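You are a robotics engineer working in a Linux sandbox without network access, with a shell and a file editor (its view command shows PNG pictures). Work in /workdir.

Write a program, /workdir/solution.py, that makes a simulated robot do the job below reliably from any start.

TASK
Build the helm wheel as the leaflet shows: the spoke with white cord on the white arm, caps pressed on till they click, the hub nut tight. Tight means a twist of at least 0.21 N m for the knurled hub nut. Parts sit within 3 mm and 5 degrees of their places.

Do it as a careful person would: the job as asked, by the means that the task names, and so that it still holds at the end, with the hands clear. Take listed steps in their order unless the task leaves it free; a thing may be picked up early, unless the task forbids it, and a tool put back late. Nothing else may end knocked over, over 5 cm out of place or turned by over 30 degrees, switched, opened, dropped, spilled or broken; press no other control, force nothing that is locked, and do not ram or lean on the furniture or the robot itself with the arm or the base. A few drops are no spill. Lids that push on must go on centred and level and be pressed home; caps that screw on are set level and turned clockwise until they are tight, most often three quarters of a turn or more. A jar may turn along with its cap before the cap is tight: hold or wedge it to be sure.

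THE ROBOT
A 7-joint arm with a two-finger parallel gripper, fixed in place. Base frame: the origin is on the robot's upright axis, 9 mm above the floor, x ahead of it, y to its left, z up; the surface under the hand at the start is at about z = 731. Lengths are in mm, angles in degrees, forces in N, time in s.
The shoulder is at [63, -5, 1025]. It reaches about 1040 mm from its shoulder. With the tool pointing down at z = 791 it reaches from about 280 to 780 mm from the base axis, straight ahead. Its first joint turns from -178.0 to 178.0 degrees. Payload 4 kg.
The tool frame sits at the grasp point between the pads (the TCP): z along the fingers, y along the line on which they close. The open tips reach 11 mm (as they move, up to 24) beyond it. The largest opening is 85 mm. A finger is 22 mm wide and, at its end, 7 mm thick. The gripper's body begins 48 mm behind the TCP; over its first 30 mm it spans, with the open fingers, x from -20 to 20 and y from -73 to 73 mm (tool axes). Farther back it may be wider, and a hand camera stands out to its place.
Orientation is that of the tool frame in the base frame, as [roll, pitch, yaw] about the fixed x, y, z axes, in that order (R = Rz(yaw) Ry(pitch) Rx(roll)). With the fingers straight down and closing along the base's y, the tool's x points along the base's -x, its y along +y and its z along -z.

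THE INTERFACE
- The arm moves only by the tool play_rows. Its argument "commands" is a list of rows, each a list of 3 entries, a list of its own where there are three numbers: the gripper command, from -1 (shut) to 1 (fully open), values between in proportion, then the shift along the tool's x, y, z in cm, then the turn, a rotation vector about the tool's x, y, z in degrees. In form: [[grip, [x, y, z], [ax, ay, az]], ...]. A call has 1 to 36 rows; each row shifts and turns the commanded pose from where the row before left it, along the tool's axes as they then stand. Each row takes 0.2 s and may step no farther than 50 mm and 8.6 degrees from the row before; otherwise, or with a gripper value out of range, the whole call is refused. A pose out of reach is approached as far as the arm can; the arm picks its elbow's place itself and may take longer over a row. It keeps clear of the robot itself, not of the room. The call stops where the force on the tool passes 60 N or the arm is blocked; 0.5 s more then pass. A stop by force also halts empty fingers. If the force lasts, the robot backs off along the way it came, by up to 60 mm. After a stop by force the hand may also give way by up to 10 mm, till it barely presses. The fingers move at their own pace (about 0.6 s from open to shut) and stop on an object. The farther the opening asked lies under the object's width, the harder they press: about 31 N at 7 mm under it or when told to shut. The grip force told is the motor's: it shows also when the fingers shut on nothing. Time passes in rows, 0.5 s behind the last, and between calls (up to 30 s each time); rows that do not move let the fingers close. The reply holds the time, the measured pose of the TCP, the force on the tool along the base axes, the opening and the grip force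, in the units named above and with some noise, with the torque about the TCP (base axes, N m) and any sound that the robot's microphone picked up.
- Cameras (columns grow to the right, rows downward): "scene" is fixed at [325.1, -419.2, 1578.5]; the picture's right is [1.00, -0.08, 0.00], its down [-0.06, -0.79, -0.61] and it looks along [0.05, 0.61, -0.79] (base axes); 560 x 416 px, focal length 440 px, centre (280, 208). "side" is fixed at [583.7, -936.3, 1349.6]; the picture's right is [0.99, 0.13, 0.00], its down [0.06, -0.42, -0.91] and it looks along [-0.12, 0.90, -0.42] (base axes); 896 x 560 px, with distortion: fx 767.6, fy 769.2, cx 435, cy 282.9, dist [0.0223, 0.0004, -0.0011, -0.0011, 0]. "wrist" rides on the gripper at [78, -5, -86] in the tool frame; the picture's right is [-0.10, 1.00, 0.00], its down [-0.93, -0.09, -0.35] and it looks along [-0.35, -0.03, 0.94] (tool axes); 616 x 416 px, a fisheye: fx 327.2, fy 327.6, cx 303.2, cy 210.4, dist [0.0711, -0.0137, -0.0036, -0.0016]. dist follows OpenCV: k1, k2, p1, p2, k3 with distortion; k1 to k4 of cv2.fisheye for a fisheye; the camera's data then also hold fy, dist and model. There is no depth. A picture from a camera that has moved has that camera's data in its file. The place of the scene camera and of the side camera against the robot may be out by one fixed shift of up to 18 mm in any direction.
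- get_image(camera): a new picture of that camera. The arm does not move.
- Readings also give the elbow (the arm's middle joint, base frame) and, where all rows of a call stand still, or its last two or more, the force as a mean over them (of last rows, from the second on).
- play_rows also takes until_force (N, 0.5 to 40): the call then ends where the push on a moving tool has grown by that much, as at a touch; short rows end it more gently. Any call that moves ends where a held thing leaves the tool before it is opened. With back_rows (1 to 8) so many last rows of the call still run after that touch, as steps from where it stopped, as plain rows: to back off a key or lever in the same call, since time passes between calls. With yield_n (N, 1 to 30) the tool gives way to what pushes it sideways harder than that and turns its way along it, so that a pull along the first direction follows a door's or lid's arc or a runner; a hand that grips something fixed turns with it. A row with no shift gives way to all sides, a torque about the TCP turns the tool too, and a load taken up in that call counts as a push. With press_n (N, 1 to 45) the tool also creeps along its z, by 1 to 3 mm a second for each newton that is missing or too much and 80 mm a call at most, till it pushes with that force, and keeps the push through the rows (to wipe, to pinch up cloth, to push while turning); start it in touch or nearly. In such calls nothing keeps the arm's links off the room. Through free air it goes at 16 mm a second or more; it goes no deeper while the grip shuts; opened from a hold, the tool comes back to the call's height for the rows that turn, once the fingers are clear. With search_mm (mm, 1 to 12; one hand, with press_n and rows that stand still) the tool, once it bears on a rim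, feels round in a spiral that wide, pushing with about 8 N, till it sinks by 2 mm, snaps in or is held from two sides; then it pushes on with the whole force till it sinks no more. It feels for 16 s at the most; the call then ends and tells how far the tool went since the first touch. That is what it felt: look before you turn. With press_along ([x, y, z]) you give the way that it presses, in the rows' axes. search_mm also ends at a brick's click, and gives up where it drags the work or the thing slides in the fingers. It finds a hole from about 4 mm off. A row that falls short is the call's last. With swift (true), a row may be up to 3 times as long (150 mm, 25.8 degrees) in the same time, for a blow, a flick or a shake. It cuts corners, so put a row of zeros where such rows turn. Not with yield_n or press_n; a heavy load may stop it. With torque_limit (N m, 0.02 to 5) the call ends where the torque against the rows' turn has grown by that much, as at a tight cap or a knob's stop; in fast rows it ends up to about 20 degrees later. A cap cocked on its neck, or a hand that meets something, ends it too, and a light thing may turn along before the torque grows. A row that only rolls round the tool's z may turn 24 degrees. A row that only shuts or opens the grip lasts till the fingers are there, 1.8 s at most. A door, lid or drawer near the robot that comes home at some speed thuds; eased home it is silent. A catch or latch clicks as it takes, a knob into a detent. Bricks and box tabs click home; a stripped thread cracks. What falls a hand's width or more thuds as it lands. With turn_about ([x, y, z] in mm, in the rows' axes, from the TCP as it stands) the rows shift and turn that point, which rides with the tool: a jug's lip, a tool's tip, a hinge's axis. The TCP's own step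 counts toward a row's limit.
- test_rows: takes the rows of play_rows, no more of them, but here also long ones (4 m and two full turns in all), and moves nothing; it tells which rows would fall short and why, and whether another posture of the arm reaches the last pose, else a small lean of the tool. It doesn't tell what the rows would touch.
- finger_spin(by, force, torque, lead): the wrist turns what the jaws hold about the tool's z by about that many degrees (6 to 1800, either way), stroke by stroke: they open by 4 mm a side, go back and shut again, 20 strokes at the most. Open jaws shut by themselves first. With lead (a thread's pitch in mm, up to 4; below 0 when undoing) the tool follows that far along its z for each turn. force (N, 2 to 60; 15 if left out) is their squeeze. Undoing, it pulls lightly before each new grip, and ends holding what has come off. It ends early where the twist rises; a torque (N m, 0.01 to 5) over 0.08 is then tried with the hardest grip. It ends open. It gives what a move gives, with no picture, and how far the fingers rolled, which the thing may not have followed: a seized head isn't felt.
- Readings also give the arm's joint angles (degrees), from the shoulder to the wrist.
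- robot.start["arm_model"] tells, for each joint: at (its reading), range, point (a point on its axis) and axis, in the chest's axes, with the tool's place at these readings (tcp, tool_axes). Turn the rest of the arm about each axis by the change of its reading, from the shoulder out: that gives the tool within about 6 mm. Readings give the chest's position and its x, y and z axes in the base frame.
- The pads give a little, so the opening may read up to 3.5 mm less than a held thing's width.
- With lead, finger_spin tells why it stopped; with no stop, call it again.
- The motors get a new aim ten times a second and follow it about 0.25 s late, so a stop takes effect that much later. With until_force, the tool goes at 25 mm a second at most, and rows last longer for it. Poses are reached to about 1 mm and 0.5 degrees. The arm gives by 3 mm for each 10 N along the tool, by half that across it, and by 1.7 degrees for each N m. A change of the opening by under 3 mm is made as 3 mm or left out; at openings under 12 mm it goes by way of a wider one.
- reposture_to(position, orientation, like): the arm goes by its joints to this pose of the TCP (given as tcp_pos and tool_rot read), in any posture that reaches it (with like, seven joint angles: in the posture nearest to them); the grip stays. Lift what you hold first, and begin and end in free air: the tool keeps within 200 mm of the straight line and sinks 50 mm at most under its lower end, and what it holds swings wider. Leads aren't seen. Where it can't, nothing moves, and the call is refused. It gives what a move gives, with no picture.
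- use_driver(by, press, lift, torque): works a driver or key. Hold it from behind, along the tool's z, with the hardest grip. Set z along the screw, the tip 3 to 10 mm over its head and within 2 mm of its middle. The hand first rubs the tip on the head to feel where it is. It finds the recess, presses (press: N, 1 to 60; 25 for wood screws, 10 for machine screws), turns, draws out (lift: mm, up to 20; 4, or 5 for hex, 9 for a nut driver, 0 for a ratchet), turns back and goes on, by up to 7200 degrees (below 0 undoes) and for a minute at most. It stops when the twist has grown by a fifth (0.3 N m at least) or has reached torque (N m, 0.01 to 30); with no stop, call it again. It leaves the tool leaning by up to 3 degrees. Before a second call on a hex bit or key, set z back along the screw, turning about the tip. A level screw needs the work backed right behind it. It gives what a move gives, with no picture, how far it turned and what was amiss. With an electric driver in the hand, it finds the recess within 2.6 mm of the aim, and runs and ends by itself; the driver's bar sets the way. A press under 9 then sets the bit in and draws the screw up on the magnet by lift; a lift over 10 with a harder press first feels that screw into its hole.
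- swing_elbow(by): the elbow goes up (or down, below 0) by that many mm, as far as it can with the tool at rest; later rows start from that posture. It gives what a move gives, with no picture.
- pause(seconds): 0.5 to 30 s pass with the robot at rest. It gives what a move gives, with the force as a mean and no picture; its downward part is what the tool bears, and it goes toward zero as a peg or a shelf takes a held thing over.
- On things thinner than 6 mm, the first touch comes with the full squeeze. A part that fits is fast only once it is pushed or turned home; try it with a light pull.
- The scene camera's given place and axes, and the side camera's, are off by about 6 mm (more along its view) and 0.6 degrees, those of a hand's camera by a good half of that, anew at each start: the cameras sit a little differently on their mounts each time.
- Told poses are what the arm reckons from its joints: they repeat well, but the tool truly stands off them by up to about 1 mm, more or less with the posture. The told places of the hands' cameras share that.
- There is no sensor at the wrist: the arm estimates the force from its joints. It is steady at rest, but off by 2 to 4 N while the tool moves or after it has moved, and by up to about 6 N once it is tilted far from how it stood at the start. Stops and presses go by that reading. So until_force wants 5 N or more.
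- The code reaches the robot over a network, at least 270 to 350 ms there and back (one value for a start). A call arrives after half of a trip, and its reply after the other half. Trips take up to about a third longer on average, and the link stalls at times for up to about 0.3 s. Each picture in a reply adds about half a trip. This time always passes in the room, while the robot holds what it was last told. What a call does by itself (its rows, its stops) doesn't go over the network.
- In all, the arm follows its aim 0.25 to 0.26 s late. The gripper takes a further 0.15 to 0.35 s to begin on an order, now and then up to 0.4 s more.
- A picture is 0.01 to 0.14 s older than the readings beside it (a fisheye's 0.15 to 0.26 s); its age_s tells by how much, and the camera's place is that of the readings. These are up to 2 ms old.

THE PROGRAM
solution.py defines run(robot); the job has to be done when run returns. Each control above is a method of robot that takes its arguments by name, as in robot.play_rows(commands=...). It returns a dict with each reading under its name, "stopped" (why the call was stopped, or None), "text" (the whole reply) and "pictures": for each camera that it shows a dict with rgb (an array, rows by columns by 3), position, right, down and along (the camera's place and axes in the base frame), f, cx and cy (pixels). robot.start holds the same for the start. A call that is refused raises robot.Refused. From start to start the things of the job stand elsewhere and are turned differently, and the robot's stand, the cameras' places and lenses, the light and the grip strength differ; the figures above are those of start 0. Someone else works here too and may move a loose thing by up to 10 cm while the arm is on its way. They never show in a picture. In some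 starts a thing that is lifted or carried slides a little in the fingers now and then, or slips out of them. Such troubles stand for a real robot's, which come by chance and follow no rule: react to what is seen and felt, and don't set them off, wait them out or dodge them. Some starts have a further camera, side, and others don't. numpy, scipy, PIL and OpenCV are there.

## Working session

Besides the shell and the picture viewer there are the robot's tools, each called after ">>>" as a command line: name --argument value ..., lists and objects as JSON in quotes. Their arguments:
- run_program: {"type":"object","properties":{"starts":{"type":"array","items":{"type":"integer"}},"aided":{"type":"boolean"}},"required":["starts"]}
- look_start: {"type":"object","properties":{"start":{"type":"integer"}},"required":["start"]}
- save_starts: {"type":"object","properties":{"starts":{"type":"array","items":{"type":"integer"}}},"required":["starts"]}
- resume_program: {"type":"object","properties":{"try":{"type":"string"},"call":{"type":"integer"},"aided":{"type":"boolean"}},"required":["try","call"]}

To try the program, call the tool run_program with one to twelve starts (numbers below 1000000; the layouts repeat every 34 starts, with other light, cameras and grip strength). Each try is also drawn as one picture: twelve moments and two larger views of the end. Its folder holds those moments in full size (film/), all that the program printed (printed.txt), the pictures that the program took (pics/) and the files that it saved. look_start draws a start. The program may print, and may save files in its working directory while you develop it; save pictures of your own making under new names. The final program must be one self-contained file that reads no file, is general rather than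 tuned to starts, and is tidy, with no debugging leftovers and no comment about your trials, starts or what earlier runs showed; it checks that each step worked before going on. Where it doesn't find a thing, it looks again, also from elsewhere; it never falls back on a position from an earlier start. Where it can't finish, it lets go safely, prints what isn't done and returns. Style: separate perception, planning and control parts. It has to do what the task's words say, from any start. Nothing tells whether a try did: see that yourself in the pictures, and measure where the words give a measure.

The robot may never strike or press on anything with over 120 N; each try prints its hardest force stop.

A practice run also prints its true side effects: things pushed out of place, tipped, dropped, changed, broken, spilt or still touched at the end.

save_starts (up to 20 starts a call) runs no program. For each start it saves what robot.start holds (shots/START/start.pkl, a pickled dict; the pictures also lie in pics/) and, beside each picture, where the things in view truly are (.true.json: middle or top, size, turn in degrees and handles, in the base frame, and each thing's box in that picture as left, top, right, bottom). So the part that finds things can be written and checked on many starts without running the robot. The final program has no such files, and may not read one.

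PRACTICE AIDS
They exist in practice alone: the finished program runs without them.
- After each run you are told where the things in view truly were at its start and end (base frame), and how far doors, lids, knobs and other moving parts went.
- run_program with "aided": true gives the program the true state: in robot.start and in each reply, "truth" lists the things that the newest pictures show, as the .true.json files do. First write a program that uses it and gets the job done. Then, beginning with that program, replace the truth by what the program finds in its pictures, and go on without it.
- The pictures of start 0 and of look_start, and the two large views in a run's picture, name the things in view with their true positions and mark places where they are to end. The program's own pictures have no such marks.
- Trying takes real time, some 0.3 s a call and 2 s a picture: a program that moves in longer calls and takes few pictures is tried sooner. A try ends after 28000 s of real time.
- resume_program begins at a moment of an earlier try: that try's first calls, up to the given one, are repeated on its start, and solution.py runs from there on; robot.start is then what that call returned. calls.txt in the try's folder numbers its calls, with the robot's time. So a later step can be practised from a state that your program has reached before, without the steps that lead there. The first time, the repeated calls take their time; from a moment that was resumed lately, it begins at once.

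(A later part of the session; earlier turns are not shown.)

View /workdir/tmp/a.png

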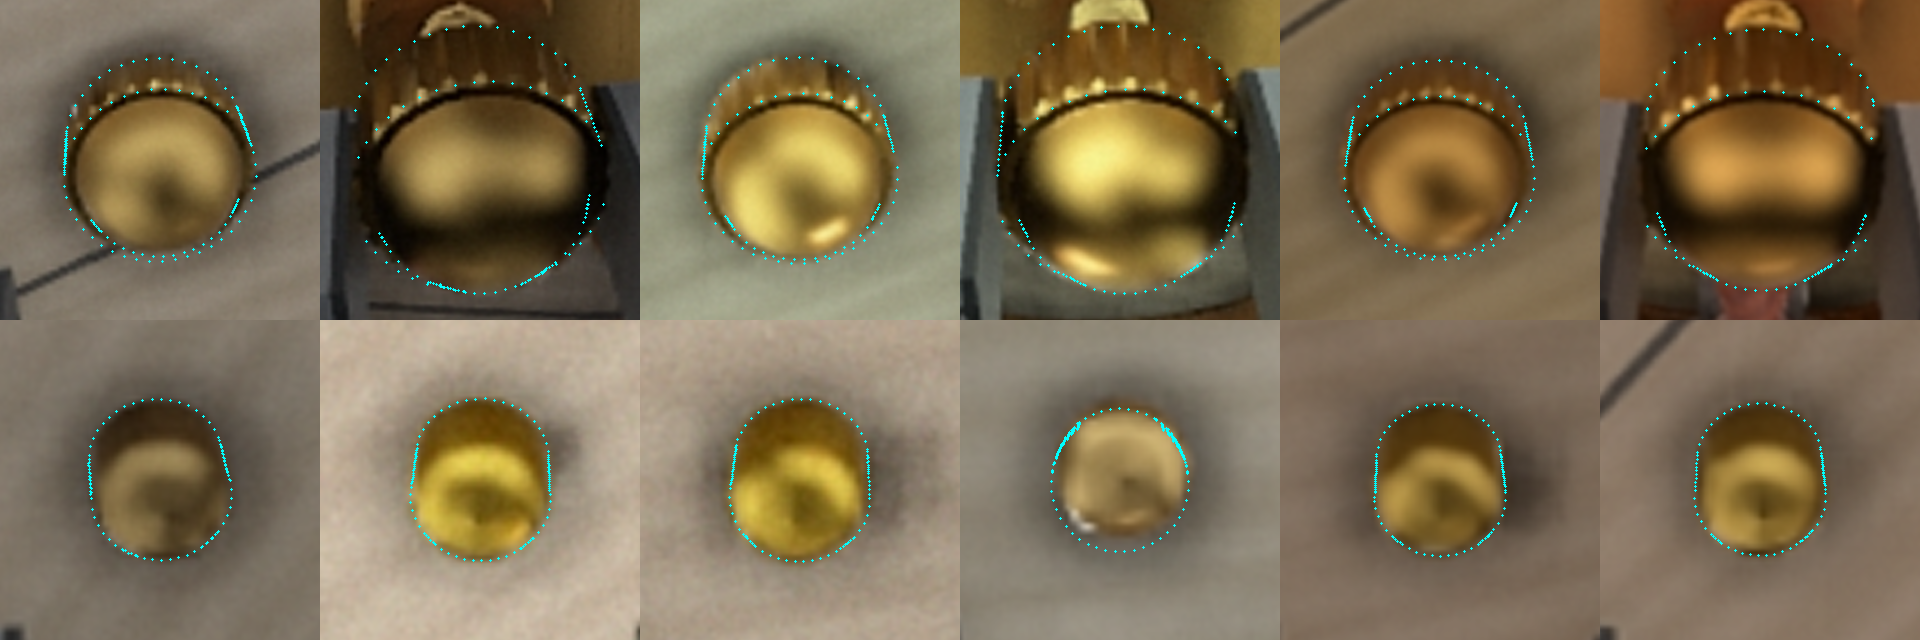

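```bash
cd /workdir && ls && cat build.sh && wc -l src/* && cat src/a_shapes.py
```

```text
build.sh
data
dev
old
pics
runs
shots
solution.py
src
start0
tmp
#!/bin/bash
# ./build.sh -> final ; ./build.sh dev [extra.py] -> with logging shim
cd /workdir
if [ "$1" = dev ]; then cat src/*.py $2 dev/shim.py > solution.py; else cat src/*.py > solution.py; fi
python3 -c "import ast;ast.parse(open('/workdir/solution.py').read())" && wc -l solution.py
  323 src/a_shapes.py
  207 src/b1_view.py
  155 src/b2_survey.py
   99 src/b3_close.py
  442 src/c_planning.py
  117 src/d_control.py
  340 src/e_task.py
 1683 total
"""Builds the helm wheel: king spoke, spokes, rim pieces, pin caps, hub plate, hub nut.

Lengths are in mm and angles in degrees. A pose is a 4 x 4 matrix in the base frame.
The file has five parts: shapes, perception, planning, control and the job itself.
"""
from dataclasses import dataclass, replace
from itertools import groupby, product

import cv2
import numpy as np
from scipy import ndimage
from scipy.optimize import least_squares
from scipy.spatial import cKDTree
from scipy.spatial.transform import Rotation


# ======================================================================================
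# Shapes: poses, and what the things of the kit look like
# ======================================================================================

def pose(x=0.0, y=0.0, z=0.0, yaw=0.0):
    return twist([x, y, z, 0, 0, yaw])


def twist(six):
    """The pose with this shift and this rotation vector."""
    out = np.eye(4)
    out[:3, :3] = Rotation.from_rotvec(six[3:], degrees=True).as_matrix()
    out[:3, 3] = six[:3]
    return out


def untwist(matrix):
    return np.r_[matrix[:3, 3], Rotation.from_matrix(matrix[:3, :3]).as_rotvec(degrees=True)]


def inverse(matrix):
    return np.linalg.inv(matrix)


def apply(matrix, points):
    return np.asarray(points, float) @ matrix[:3, :3].T + matrix[:3, 3]


def raised(matrix, height):
    return pose(z=height) @ matrix


def heading(vector):
    return float(np.degrees(np.arctan2(vector[1], vector[0])))


def yaw_of(matrix):
    return heading(matrix[:2, 0])


def wrap(angle):
    return (angle + 180.0) % 360.0 - 180.0


def direction(angle):
    angle = np.radians(angle)
    return np.stack([np.cos(angle), np.sin(angle), np.zeros_like(angle)], -1)


def unit(vectors):
    return vectors / np.maximum(np.linalg.norm(vectors, axis=-1, keepdims=True), 1e-9)


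UP = np.array([0.0, 0.0, 1.0])

BASE_THICK = 4.0            # the flat part of the wheel frame
WOOD_THICK = 20.0
PIN_CIRCLE = 121.0
INNER_PIN_CIRCLE = 35.0
PIN_TOP = 22.0
OUTER_PIN_TOP = 30.0        # the pins that take the caps
STUD_TOP = 54.0
BORE, COUNTERSINK, BEVEL = 3.6, 0.6, 0.6
RIM_HOLE_ANGLE = 16.0
RIM_END_GAP = 11.2          # from the middle of a spoke to the end of a rim piece
NECK = [(-70, 6.5), (-67, 8.8), (-63, 6.7), (-51.5, 9.7), (-42, 8.9), (-34, 7.6), (-26, 6.6),
        (-20, 9), (-17, 6.5)]
HANDLE = [(17, 6.5), (20, 9), (26, 6.6), (36, 7.4), (48, 8.8), (59, 9.7), (66, 9.4), (72, 8.2),
          (76, 6.0), (78.7, 3.2), (79.6, 0)]
CORD = (31.0, 55.0)         # where the white cord lies along the king spoke
CAP_PROFILE = [(0, 7.9), (9.7, 7.9), (11.4, 7.1), (13, 5), (13.8, 2.5), (14, 0)]
NUT_PROFILE = [(0, 15.7), (13.1, 15.7), (13.4, 13.6), (17.5, 12.8), (21.1, 10.4), (23.8, 6.8), (25.4, 0)]
PLATE_PROFILE = [(0, 45), (2, 45), (5, 14), (16, 14)]
WOODEN = ("spoke", "rim")
SHEET_WIDTH, SHEET_HEIGHT, SHEET_LEAN, STAND_DEPTH = 420.0, 297.0, 32.0, 185.0


class Shape:
    """A rigid thing in its own axes, z up from its foot.

    `edges` samples its sharp edges (point, normals of the two faces), `skin` its round
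    faces (point, normal), and `inside` tells which points lie within it.
    """

    def __init__(self, inside=lambda points: False, top=0.0, bevel=0.0):
        self.inside, self.top, self.bevel = inside, top, bevel
        self.edges, self.skin = np.zeros((0, 3, 3)), np.zeros((0, 2, 3))

    @property
    def points(self):
        return np.concatenate([self.edges[:, 0], self.skin[:, 0]])

    def add_edge(self, points, first, second):
        new = np.stack(np.broadcast_arrays(points, first, second), 1)
        self.edges = np.concatenate([self.edges, new])

    def add_wall(self, points, normals, low, high):
        """The upper and, unless `low` is None, the lower edge of an upright wall."""
        for height, face in ((high, UP), (low, -UP))[:1 if low is None else 2]:
            corner, between = points + height * UP, unit(normals + face)
            if self.bevel:
                self.add_edge(corner - self.bevel * face, normals, between)
                self.add_edge(corner - self.bevel * normals, between, face)
            else:
                self.add_edge(corner, normals, face)

    def add_hole(self, centre):
        """The dark bore under a countersunk hole."""
        out = direction(np.arange(0, 360, 15.0))
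        self.add_edge(np.r_[centre, WOOD_THICK - COUNTERSINK] + BORE * out, -out, UP)

    def add_arc(self, centre, radius, low, high, span=(0, 360), hollow=False, step=2.0):
        count = max(int(np.radians(span[1] - span[0]) * radius / step), 4)
        out = direction(span[0] + (np.arange(count) + 0.5) / count * (span[1] - span[0]))
        self.add_wall(np.r_[centre, 0] + radius * out, -out if hollow else out, low, high)

    def add_side(self, start, end, low, high, step=2.0):
        """A straight wall that has the material on its left."""
        start, end = np.r_[start[:2], 0.0], np.r_[end[:2], 0.0]
        count = max(int(np.linalg.norm(end - start) / step), 2)
        points = start + np.outer((np.arange(count) + 0.5) / count, end - start)
        self.add_wall(points, np.cross(unit(end - start), UP), low, high)

    def add_turned(self, profile, place=np.eye(4), step=1.5):
        """A turned face, given as (height, radius) along the z of `place`."""
        out = direction(np.arange(0, 360, 6.0))
        for first, second in zip(np.array(profile[:-1], float), np.array(profile[1:], float)):
            rise, growth = unit(second - first)
            count = max(round(np.linalg.norm(second - first) / step), 1)
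            for share in (np.arange(count) + 0.5) / count:
                height, radius = first + share * (second - first)
                points = apply(place, radius * out + height * UP)
                normals = (rise * out - growth * UP) @ place[:3, :3].T
                self.skin = np.concatenate([self.skin, np.stack([points, normals], 1)])

    def joined(self, other, place):
        """This shape with another one set on it."""
        back, mine = inverse(place), self.inside
        both = Shape(lambda p: mine(p) | other.inside(apply(back, p)),
                     max(self.top, apply(place, other.points)[:, 2].max()))
        for name in ("edges", "skin"):
            moved = getattr(other, name) @ place[:3, :3].T
            moved[:, 0] += place[:3, 3]
            setattr(both, name, np.concatenate([getattr(self, name), moved]))
        return both


def within(values, low, high):
    return (values > low) & (values < high)


def radius_at(profile, height):
    return np.interp(height, *zip(*profile), left=0, right=0)


def spoke_shape():
    """Origin under the outer hole, x toward the handle."""
    blocks, half = [(-97.8, -70.2), (-16.9, 16.9)], 9.8

    def inside(p):
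        x, y, z = p[..., 0], p[..., 1], p[..., 2] - WOOD_THICK / 2
        square = (abs(y) < 10) & (abs(z) < 10) & (within(x, *blocks[0]) | within(x, *blocks[1]))
        return square | (np.hypot(y, z) < radius_at(NECK + HANDLE, x))

    shape = Shape(inside, WOOD_THICK, BEVEL)
    for start, end in blocks:
        corners = [(start, -half), (end, -half), (end, half), (start, half)]
        for k in range(4):
            shape.add_side(corners[k - 1], corners[k], 0, WOOD_THICK)
    for x in (0, INNER_PIN_CIRCLE - PIN_CIRCLE):
        shape.add_hole((x, 0))
    for profile in (NECK[1:-1], HANDLE[1:]):
        shape.add_turned(profile, twist([0, 0, WOOD_THICK / 2, 0, 90, 0]), step=2.5)
    return shape


def rim_shape():
    """Origin under the middle of the arc, y toward its outer side."""
    inner, outer, centre = 106.45, 135.55, np.array([0, -PIN_CIRCLE])

    def inside(p):
        x, y = abs(p[..., 0]), p[..., 1] + PIN_CIRCLE
        return (within(np.hypot(x, y), inner, outer) & within(p[..., 2], 0, WOOD_THICK)
                & (0.5 * y - 0.866 * x > RIM_END_GAP))

    shape, ends = Shape(inside, WOOD_THICK, BEVEL), {}
    for radius in (inner, outer):
        half = 30 - np.degrees(np.arcsin(RIM_END_GAP / radius))
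        span = (90 - half, 90 + half)
        shape.add_arc(centre, radius, 0, WOOD_THICK, span, hollow=radius == inner)
        ends[radius] = centre + radius * direction(np.array(span))[:, :2]
    shape.add_side(ends[inner][0], ends[outer][0], 0, WOOD_THICK, step=1.2)
    shape.add_side(ends[outer][1], ends[inner][1], 0, WOOD_THICK, step=1.2)
    for angle in (90 - RIM_HOLE_ANGLE, 90 + RIM_HOLE_ANGLE):
        shape.add_hole(centre + PIN_CIRCLE * direction(angle)[:2])
    return shape


def turned_solid(profile):
    return Shape(lambda p: np.hypot(p[..., 0], p[..., 1]) < radius_at(profile, p[..., 2]),
                 profile[-1][0])


def domed_shape(profile, bore):
    shape, out = turned_solid(profile), direction(np.arange(0, 360, 8.0))
    shape.add_turned(profile, step=1.0)
    shape.add_edge(profile[0][1] * out, out, -UP)
    shape.add_edge(bore * out[::2], -out[::2], -UP)
    slopes = unit(np.diff(profile, axis=0))
    for (height, radius), below, above in zip(profile[1:], slopes, slopes[1:]):
        shape.add_edge(radius * out + height * UP, below[0] * out - below[1] * UP,
                       above[0] * out - above[1] * UP)
    return shape


def plate_shape():
    shape = turned_solid(PLATE_PROFILE)
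    (_, _), (brim, radius), (_, _), (top, boss) = PLATE_PROFILE
    shape.add_arc((0, 0), radius, 0, brim)
    shape.add_arc((0, 0), boss, None, top)
    shape.add_arc((0, 0), 6.7, None, top, hollow=True)
    return shape


def frame_shape():
    """Origin under the stud, x along the white arm."""
    hub, inner, outer, boss = 45.8, 108.7, 132.6, 16.0
    deck = BASE_THICK + WOOD_THICK

    def inside(p):
        x, y, z = p[..., 0], p[..., 1], p[..., 2]
        radius = np.hypot(x, y)
        aside = radius * np.sin((np.arctan2(y, x) + np.pi / 6) % (np.pi / 3) - np.pi / 6)
        flat = (radius < hub) | (radius > inner) | (abs(aside) < 7) | ((abs(y) < 13) & (x > 0))
        return (z > 0) & ((flat & (radius < outer) & (z < BASE_THICK))
                          | ((radius < boss) & (z < deck)) | ((radius < 6) & (z < STUD_TOP)))

    shape = Shape(inside, STUD_TOP)
    shape.add_arc((0, 0), outer, 0, BASE_THICK, step=3)
    for angle in range(0, 360, 60):
        arm, half = pose(yaw=angle), 13 if angle == 0 else 7
        shape.add_arc((0, 0), inner, 0, BASE_THICK, (angle + 8, angle + 52), hollow=True, step=3)
        shape.add_arc((0, 0), hub, 0, BASE_THICK, (angle + 17, angle + 43))
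        shape.add_side(*apply(arm, [(48, -half, 0), (107, -half, 0)]), 0, BASE_THICK, step=3)
        shape.add_side(*apply(arm, [(107, half, 0), (48, half, 0)]), 0, BASE_THICK, step=3)
    return shape


def leaflet_shape():
    """Origin in the middle of the sheet's lower edge; the sheet leans toward y."""
    rise = np.array([0, np.sin(np.radians(SHEET_LEAN)), np.cos(np.radians(SHEET_LEAN))])
    across, half = np.array([1.0, 0, 0]), SHEET_WIDTH / 2
    face = np.cross(across, rise)

    def inside(p):
        return ((abs(p[..., 0]) < half) & (p @ face < 0) & (p[..., 1] < STAND_DEPTH)
                & within(p[..., 2], 0, SHEET_HEIGHT * rise[2]))

    shape = Shape(inside, SHEET_HEIGHT * rise[2])
    level = np.outer(np.arange(3 - half, half, 6), across)
    sloping = np.outer(np.arange(3, SHEET_HEIGHT, 6), rise)
    for points, out in ((level, -rise), (level + SHEET_HEIGHT * rise, rise),
                        (sloping - half * across, -across), (sloping + half * across, across)):
        shape.add_edge(points, face, out)
    return shape


SHAPES = {"spoke": spoke_shape(), "rim": rim_shape(), "cap": domed_shape(CAP_PROFILE, 3.3),
          "nut": domed_shape(NUT_PROFILE, 6.3), "plate": plate_shape(), "frame": frame_shape(),
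          "leaflet": leaflet_shape()}


def hull_points(kind):
    """Points on a thing's edges and its top, for keeping clear of it."""
    shape, spacing = SHAPES[kind], {"frame": 8, "leaflet": 14}.get(kind, 5)
    low, high = shape.points.min(0), shape.points.max(0)
    columns = np.stack(np.meshgrid(*(np.arange(low[k] + 1, high[k], spacing) for k in (0, 1)),
                                   np.linspace(shape.top - 0.2, 0.2, 40)), -1).reshape(-1, 40, 3)
    solid = shape.inside(columns)
    points = np.r_[shape.points, columns[solid.any(1), solid.argmax(1)[solid.any(1)]]]
    points = points[np.unique(np.rint(points / spacing), axis=0, return_index=True)[1]]
    if kind == "frame":
        arms = np.arange(0, 360, 60.0)
        pins = ((PIN_CIRCLE, 0, OUTER_PIN_TOP), (PIN_CIRCLE, 30 - RIM_HOLE_ANGLE, PIN_TOP), (6, 0, STUD_TOP),
                (PIN_CIRCLE, 30 + RIM_HOLE_ANGLE, PIN_TOP), (INNER_PIN_CIRCLE, 0, PIN_TOP))
        points = np.concatenate([points] + [radius * direction(arms + turn) + top * UP
                                            for radius, turn, top in pins])
    return points


HULLS = {kind: hull_points(kind) for kind in SHAPES}


@dataclass(eq=False)
class Part:
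    kind: str
    place: np.ndarray
    score: float = 1.0      # how sure the sighting is
    king: bool = False

    @property
    def hull(self):
        return apply(self.place, HULLS[self.kind])

    @property
    def tipped(self):
        return self.place[2, 2] < 0.7
```

```bash
cd /workdir && cat src/b1_view.py src/b2_survey.py
```

```text
# ======================================================================================
# Perception
# ======================================================================================

def fingertip(gap):
    """How far the finger tips reach beyond the TCP at this opening."""
    return float(np.interp(gap, [0, 15, 30, 45, 60, 75, 85], [24.3, 24, 23, 21.2, 18.4, 14.5, 11]))


def told_pose(picture):
    """The pose of a picture's camera as the robot tells it: x right, y down, z along."""
    left, _, right = np.linalg.svd(np.c_[picture["right"], picture["down"], picture["along"]])
    out = np.eye(4)
    out[:3, :3], out[:3, 3] = left @ right, picture["position"]
    return out


class Mount:
    """Where the hand camera sits on the tool: as told, and as found by calibration."""

    def __init__(self, told):
        self.told, self.true = told, told


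class View:
    """A picture; for the hand camera with its mount and the opening of the fingers."""

    def __init__(self, picture, mount=Mount(np.eye(4)), gap=None):
        self.rgb, self.mount, self.gap = np.asarray(picture["rgb"]), mount, gap
        self.tool = told_pose(picture) @ inverse(mount.told)
        self.focal = np.array([picture["f"], picture.get("fy", picture["f"])])
        self.centre = np.array([picture["cx"], picture["cy"]])
        self.fisheye = picture.get("model") == "fisheye"
        self.dist = np.array(picture.get("dist", np.zeros(5)), float)

    @property
    def camera(self):
        return self.tool @ self.mount.true

    @property
    def eye(self):
        return self.camera[:3, 3]

    def project(self, points):
        x, y, z = np.moveaxis(apply(inverse(self.camera), points), -1, 0)
        if self.fisheye:
            off_axis = np.maximum(np.hypot(x, y), 1e-9)
            angle = np.minimum(np.arctan2(off_axis, z), 1.4)
            scale = angle * np.polyval(np.r_[self.dist[::-1], 1], angle ** 2) / off_axis
            x, y = x * scale, y * scale
        else:
            k1, k2, p1, p2, k3 = self.dist
            x, y = x / np.maximum(z, 1), y / np.maximum(z, 1)
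            r2 = np.minimum(x * x + y * y, 3)
            scale = np.polyval([k3, k2, k1, 1], r2)
            x, y = (x * scale + 2 * p1 * x * y + p2 * (r2 + 2 * x * x),
                    y * scale + 2 * p2 * x * y + p1 * (r2 + 2 * y * y))
        return np.stack([x, y], -1) * self.focal + self.centre

    def colours(self, pixels):
        """The colours at a two-dimensional array of pixels."""
        return cv2.remap(self.rgb.astype(np.float32), pixels.astype(np.float32), None,
                         cv2.INTER_LINEAR, borderMode=cv2.BORDER_REPLICATE)

    def shows(self, points):
        """Which points are in the picture and not behind the fingers."""
        pixels = self.project(points)
        rows, columns = self.rgb.shape[:2]
        shown = within(pixels[..., 0], 4, columns - 5) & within(pixels[..., 1], 4, rows - 5)
        shown &= np.linalg.norm((pixels - self.centre) / self.focal, axis=-1) < 1.05
        if self.gap is None:
            return shown
        eye = self.mount.true[:3, 3]
        rays = apply(inverse(self.tool), points[shown]) - eye
        rays[abs(rays) < 1e-6] = 1e-6
        half, tip = self.gap / 2, fingertip(self.gap)
        boxes = [((-12, half - 0.7, tip - 39), (12, half + 9, tip + 1)),
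                 ((-9, half, tip - 50), (9, half + 12, tip - 14)),
                 ((-21, half - 1.5, tip - 62), (21, half + 20, tip - 37)),
                 ((-21, 0.85 * half, -90), (21, half + 40, tip - 50))]
        free = np.ones(len(rays), bool)
        for box in boxes:
            for side in (1, -1):
                hits = (np.array(box) * (1, side, 1) - eye)[:, None] / rays
                enter, leave = hits.min(0).max(-1), hits.max(0).min(-1)
                free &= (enter > leave) | (enter > 1)
        shown[shown] = free
        return shown


def hidden_by(shape, place, points, eye):
    """Which points lie behind a thing, seen from the eye."""
    back = inverse(place)
    points, eye = apply(back, points), apply(back, eye)
    rays = unit(eye - points)
    climb = np.maximum(rays[:, 2], 0.25)
    first = np.maximum(-points[:, 2] / climb, 0) + 2.5
    last = np.maximum((shape.top - points[:, 2]) / climb, first)
    steps = first + np.linspace(0, 1, 24)[:, None] ** 1.5 * (last - first)
    return shape.inside(points + steps[..., None] * rays).any(0)


def outline(shape, place, view, screens=()):
    """Points on the edges that a view shows of a thing, and the edges' directions."""
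    eye = apply(inverse(place), view.eye)
    points, first, second = shape.edges.swapaxes(0, 1)
    rays = unit(eye - points)
    facing = np.stack([(first * rays).sum(1), (second * rays).sum(1)])
    sharp = (first * second).sum(1) < 0.3
    keep = (facing.max(0) > 0) & ((facing.min(0) <= 0) | (sharp & (facing.min(0) > 0.15)))
    skin, normals = shape.skin.swapaxes(0, 1)
    rays = unit(eye - skin)
    grazing = within((normals * rays).sum(1), -0.03, 0.06)
    points = np.concatenate([points[keep], skin[grazing]])
    along = unit(np.concatenate([np.cross(first, second)[keep], np.cross(normals, rays)[grazing]]))
    keep = view.shows(apply(place, points))
    for screen in [(shape, place), *screens]:
        keep[keep] = ~hidden_by(*screen, apply(place, points[keep]), view.eye)
    return points[keep], along[keep]


class EdgeScan:
    """How strong an edge the pictures show across each point of a thing's outline."""

    STEP = 0.5      # pixels between samples
    FAINT = 0.03    # relative change of colour per pixel that counts as an edge

    def __init__(self, shape, place, views, screens, reach):
        self.offsets = np.arange(-reach, reach + 0.01, self.STEP)
        strengths, slopes = [np.zeros((0, len(self.offsets)))], [np.zeros((0, 6))]
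        for view in views:
            points, along = outline(shape, place, view, screens)
            if len(points) == 0:
                continue
            pixels = view.project(apply(place, points))
            along = unit(view.project(apply(place, points + 0.1 * along)) - pixels)
            across = along[:, ::-1] * (1, -1)
            lines = pixels[:, None] + self.offsets[:, None] * across[:, None]
            colours = sum(view.colours(lines + k * along[:, None]) for k in (-1.2, 0, 1.2)) / 3
            strengths.append(self.edge_strength(colours))
            moved = [view.project(apply(place @ twist(0.01 * axis), points)) for axis in np.eye(6)]
            slopes.append(((np.array(moved) - pixels) * across).sum(-1).T / 0.01)
        self.strength, self.slope = np.concatenate(strengths), np.concatenate(slopes)

    def edge_strength(self, colours):
        change = ndimage.gaussian_filter1d(colours, 0.7 / self.STEP, 1, order=1, mode="nearest")
        level = ndimage.gaussian_filter1d(colours, 5 / self.STEP, 1, mode="nearest") + 15
        red, green, blue = np.moveaxis(change / level / self.STEP, -1, 0)
        return np.sqrt(((red + green + blue) / 3) ** 2 + 2 * (red - green) ** 2 + (green - blue) ** 2)

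    def best_of(self, moves):
        """The move (a twist) that lays most of the outline on edges."""
        worth = self.strength / (self.strength + 2 * self.FAINT)
        worth = ndimage.gaussian_filter1d(worth, 0.8 / self.STEP, 1)
        index = np.rint((moves @ self.slope.T - self.offsets[0]) / self.STEP).astype(int)
        score = worth[np.arange(len(worth)), np.clip(index, 0, len(self.offsets) - 1)].sum(1)
        return moves[score.argmax()]

    def misses(self, move, tolerance):
        """How far, in pixels, the nearest clear edge lies from each point after a move."""
        left, middle, right = self.strength[:, :-2], self.strength[:, 1:-1], self.strength[:, 2:]
        peak = (middle >= left) & (middle > right) & (middle > self.FAINT)
        shift = 0.5 * (left - right) / np.minimum(left - 2 * middle + right, -1e-9)
        miss = self.offsets[1:-1] + self.STEP * shift * peak - (self.slope @ move)[:, None]
        worth = peak * middle * np.exp(-0.5 * (miss / tolerance) ** 2)
        best = np.arange(len(miss)), worth.argmax(1)
        return np.where(peak[best], miss[best], 99.0)


@dataclass
class Fit:
    place: np.ndarray
    quality: float      # the share of the outline that lies on edges
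    count: int          # how many points of the outline were in view


def move_grid(spans):
    axes = [np.linspace(-span, span, 2 * int(np.ceil(min(span / 0.7, 7))) + 1) for span in spans]
    return np.stack(np.meshgrid(*axes), -1).reshape(-1, 6)


def fit_shape(shape, guess, views, leeway, search=None, screens=()):
    """Lays a thing's outline on the edges in the views.

    `leeway` tells how far off the guess may be along and about the thing's own axes,
    `search` how widely to look for it first, `screens` what else hides it.
    """
    place, stiffness = guess, np.diag(1 / np.maximum(leeway, 1e-3) ** 2)
    if search is not None:
        scan = EdgeScan(shape, place, views, screens, 30)
        if len(scan.slope):
            place = place @ twist(scan.best_of(move_grid(search)))
    for tolerances in ((3, 2.5, 2, 1.5), (1.5, 1.2, 1, 1)):
        scan, move = EdgeScan(shape, place, views, screens, 9), np.zeros(6)
        if len(scan.slope) < 10:
            return Fit(guess, 0.0, 0)
        drift = untwist(inverse(guess) @ place)
        for tolerance in tolerances:
            miss = scan.misses(move, tolerance)
            weight = 0.5 * np.clip(1 - (miss / (2 * tolerance)) ** 2, 0, 1) ** 2
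            pull = scan.slope.T * weight
            move += np.linalg.solve(pull @ scan.slope + stiffness,
                                    pull @ miss - stiffness @ (drift + move))
        place = place @ twist(move)
    return Fit(place, float(np.mean(abs(scan.misses(move, 1)) < 1.2)), len(scan.slope))


CELL = 2.0      # mm for each cell of a map


def tints(colours):
    """Redness and yellowness, which light and shade leave alone."""
    return -np.diff(np.log(colours + 8), axis=-1)


class TableMap:
    """The tints of a square of the table from above, each cell from the views most over it."""

    def __init__(self, views, middle, half, height, leaflet=None):
        self.corner = np.asarray(middle[:2]) - half
        x, y = np.meshgrid(*(start + np.arange(0, 2 * half, CELL) for start in self.corner))
        self.points = np.stack([x, y, np.full_like(x, height)], -1)
        total, weights = np.zeros(x.shape + (2,)), np.zeros(x.shape)
        for view in views:
            shown = view.shows(self.points)
            if leaflet is not None:
                coarse = self.points[::3, ::3]
                behind = hidden_by(SHAPES["leaflet"], leaflet, coarse.reshape(-1, 3), view.eye)
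                behind = ndimage.binary_dilation(behind.reshape(coarse.shape[:2]))
                shown &= ~behind.repeat(3, 0).repeat(3, 1)[:len(x), :len(x)]
            slant = np.hypot(x - view.eye[0], y - view.eye[1]) / (view.eye[2] - height)
            weight = shown * (np.exp(-(slant / 0.32) ** 2) + 1e-12)
            total += weight[..., None] * tints(view.colours(view.project(self.points)))
            weights += weight
        self.seen = weights > 0
        self.tint = (total / np.maximum(weights, 1e-30)[..., None]).astype(np.float32)

    def cell(self, points):
        index = np.rint((np.asarray(points)[..., :2] - self.corner) / CELL).astype(int)
        index = np.clip(index, 0, len(self.seen) - 1)
        return index[..., 1], index[..., 0]

    def against(self, table_tint):
        """How much redder and yellower than the table each cell is."""
        return np.moveaxis((self.tint - table_tint) * self.seen[..., None], -1, 0)

    def bare(self, table_tint):
        """The cells that show the bare table."""
        smooth = [cv2.GaussianBlur(layer, None, 1.0) for layer in self.against(table_tint)]
        return self.seen & (np.hypot(*smooth) < 0.06)

    def under(self, things, margin):
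        """The cells that these things cover."""
        clear = np.ones(self.seen.shape, np.uint8)
        for thing in things:
            clear[self.cell(thing.hull)] = 0
        return cv2.distanceTransform(clear, cv2.DIST_L2, 5) * CELL < margin


class TableTop:
    """The table's extent: the hull of the largest stretch of bare table on a map."""

    def __init__(self, chart, table_tint):
        patches, _ = ndimage.label(ndimage.binary_opening(chart.bare(table_tint), iterations=3))
        largest = patches == np.bincount(patches[patches > 0]).argmax()
        top = np.zeros(largest.shape, np.uint8)
        cv2.fillConvexPoly(top, cv2.convexHull(cv2.findNonZero(largest.astype(np.uint8))), 1)
        self.chart, self.depth = chart, cv2.distanceTransform(top, cv2.DIST_L2, 5) * CELL

    def inset(self, points):
        """How far within the table's edge the points lie."""
        return self.depth[self.chart.cell(points)]

    def spots(self):
        return self.chart.points[::7, ::7, :2][self.depth[::7, ::7] > 30]


def stencil(inner, border, reach, yaw):
    """A filter that gives the mean within a footprint less the mean round it."""
    x, y = np.meshgrid(*[np.arange(-reach, reach + 1, CELL)] * 2)
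    points = apply(pose(yaw=-yaw), np.stack([x, y, np.zeros_like(x)], -1))
    inner, border = inner(points), border(points)
    return (inner / inner.sum() - border / border.sum()).astype(np.float32)


def part_stencil(kind, yaw):
    height = WOOD_THICK / 2 if kind in WOODEN else 1.0

    def solid(points):
        return SHAPES[kind].inside(points + height * UP)

    def inner(points):
        return solid(points) & ~((kind == "spoke") & within(points[..., 0], CORD[0] - 3, CORD[1] + 3))

    def border(points):
        return within(ndimage.distance_transform_edt(~solid(points)) * CELL, 3, 10)

    return stencil(inner, border, {"spoke": 110, "rim": 72, "plate": 58}.get(kind, 28), yaw)


def best_response(layer, stencils):
    """For each cell the best answer of the stencils, and the yaw of the one that gave it."""
    best, turn = np.full(layer.shape, -1.0, np.float32), np.zeros(layer.shape)
    for yaw, kernel in stencils:
        score = cv2.filter2D(layer.astype(np.float32), -1, kernel, borderType=cv2.BORDER_CONSTANT)
        turn[score > best] = yaw
        best = np.maximum(best, score)
    return best, turn


def spot_frame(views, middle, half, table):
    """The wheel frame's rough pose, how sure that is, and the table's tint between its arms."""
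    chart = TableMap(views, middle, half, table + BASE_THICK)
    if not chart.seen.any():
        return pose(), 0.0, np.zeros(2)
    warmth = chart.tint.sum(-1)
    warmth[~chart.seen] = np.median(warmth[chart.seen])
    reach = 146
    radius = np.hypot(*np.meshgrid(*[np.arange(-reach, reach + 1, CELL)] * 2))
    pattern = np.select([radius < 46, radius < 109, radius < 133], [1, 0.12, 1], 0)
    padded = np.pad(warmth, len(radius) // 2, mode="edge")
    score = cv2.matchTemplate(padded, pattern.astype(np.float32), cv2.TM_CCOEFF_NORMED)
    score *= cv2.blur(chart.seen.astype(np.float32), radius.shape) > 0.7
    best = np.unravel_index(score.argmax(), score.shape)
    centre, angles = chart.points[best], np.arange(360.0)
    rings = chart.cell(centre + np.arange(60, 100, CELL)[:, None, None] * direction(angles))
    table_tint = np.median(chart.tint[rings], (0, 1))
    around = ndimage.gaussian_filter1d(warmth[rings].mean(0), 3, mode="wrap")
    white = sum(np.roll(around, turn) for turn in range(60, 360, 60)) - around
    return pose(*centre[:2], table, angles[white.argmax()]), float(score[best]), table_tint


def spot_leaflet(views, chart, table, table_tint):
    """The leaflet, by the straight edge where its paper meets the table."""
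    red, yellow = chart.against(table_tint)
    paper = chart.seen & ~chart.bare(table_tint) & (np.minimum(red, yellow) < 0)
    layer = 0.5 * (paper.astype(float) - chart.bare(table_tint))
    half = SHEET_WIDTH / 2

    def inner(p):
        return (abs(p[..., 0]) < half) & within(p[..., 1], 5, 60)

    def border(p):
        beside = within(abs(p[..., 0]) - half - 0.5 * np.maximum(p[..., 1], 0), 5, 70)
        return ((abs(p[..., 0]) < half) & within(p[..., 1], -30, 0)) | (beside & within(p[..., 1], 0, 70))

    score, turn = best_response(layer, ((yaw, stencil(inner, border, 330, yaw)) for yaw in range(0, 360, 3)))
    best = np.unravel_index(score.argmax(), score.shape)
    guess = pose(*chart.points[best][:2], table, turn[best])
    views = nearest_views(views, guess, 6)
    for search in ((25, 12, 0, 0, 0, 3), (5, 5, 0, 0, 0, 1)):
        fit = fit_shape(SHAPES["leaflet"], guess, views, (10, 10, 0, 0, 0, 3), search)
        guess = fit.place
    return fit


def nearest_views(views, place, count):
    point = place[:3, 3]
    showing = [view for view in views if view.shows(point[None])[0]]
    return sorted(showing, key=lambda view: np.linalg.norm(view.eye[:2] - point[:2]))[:count]
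```

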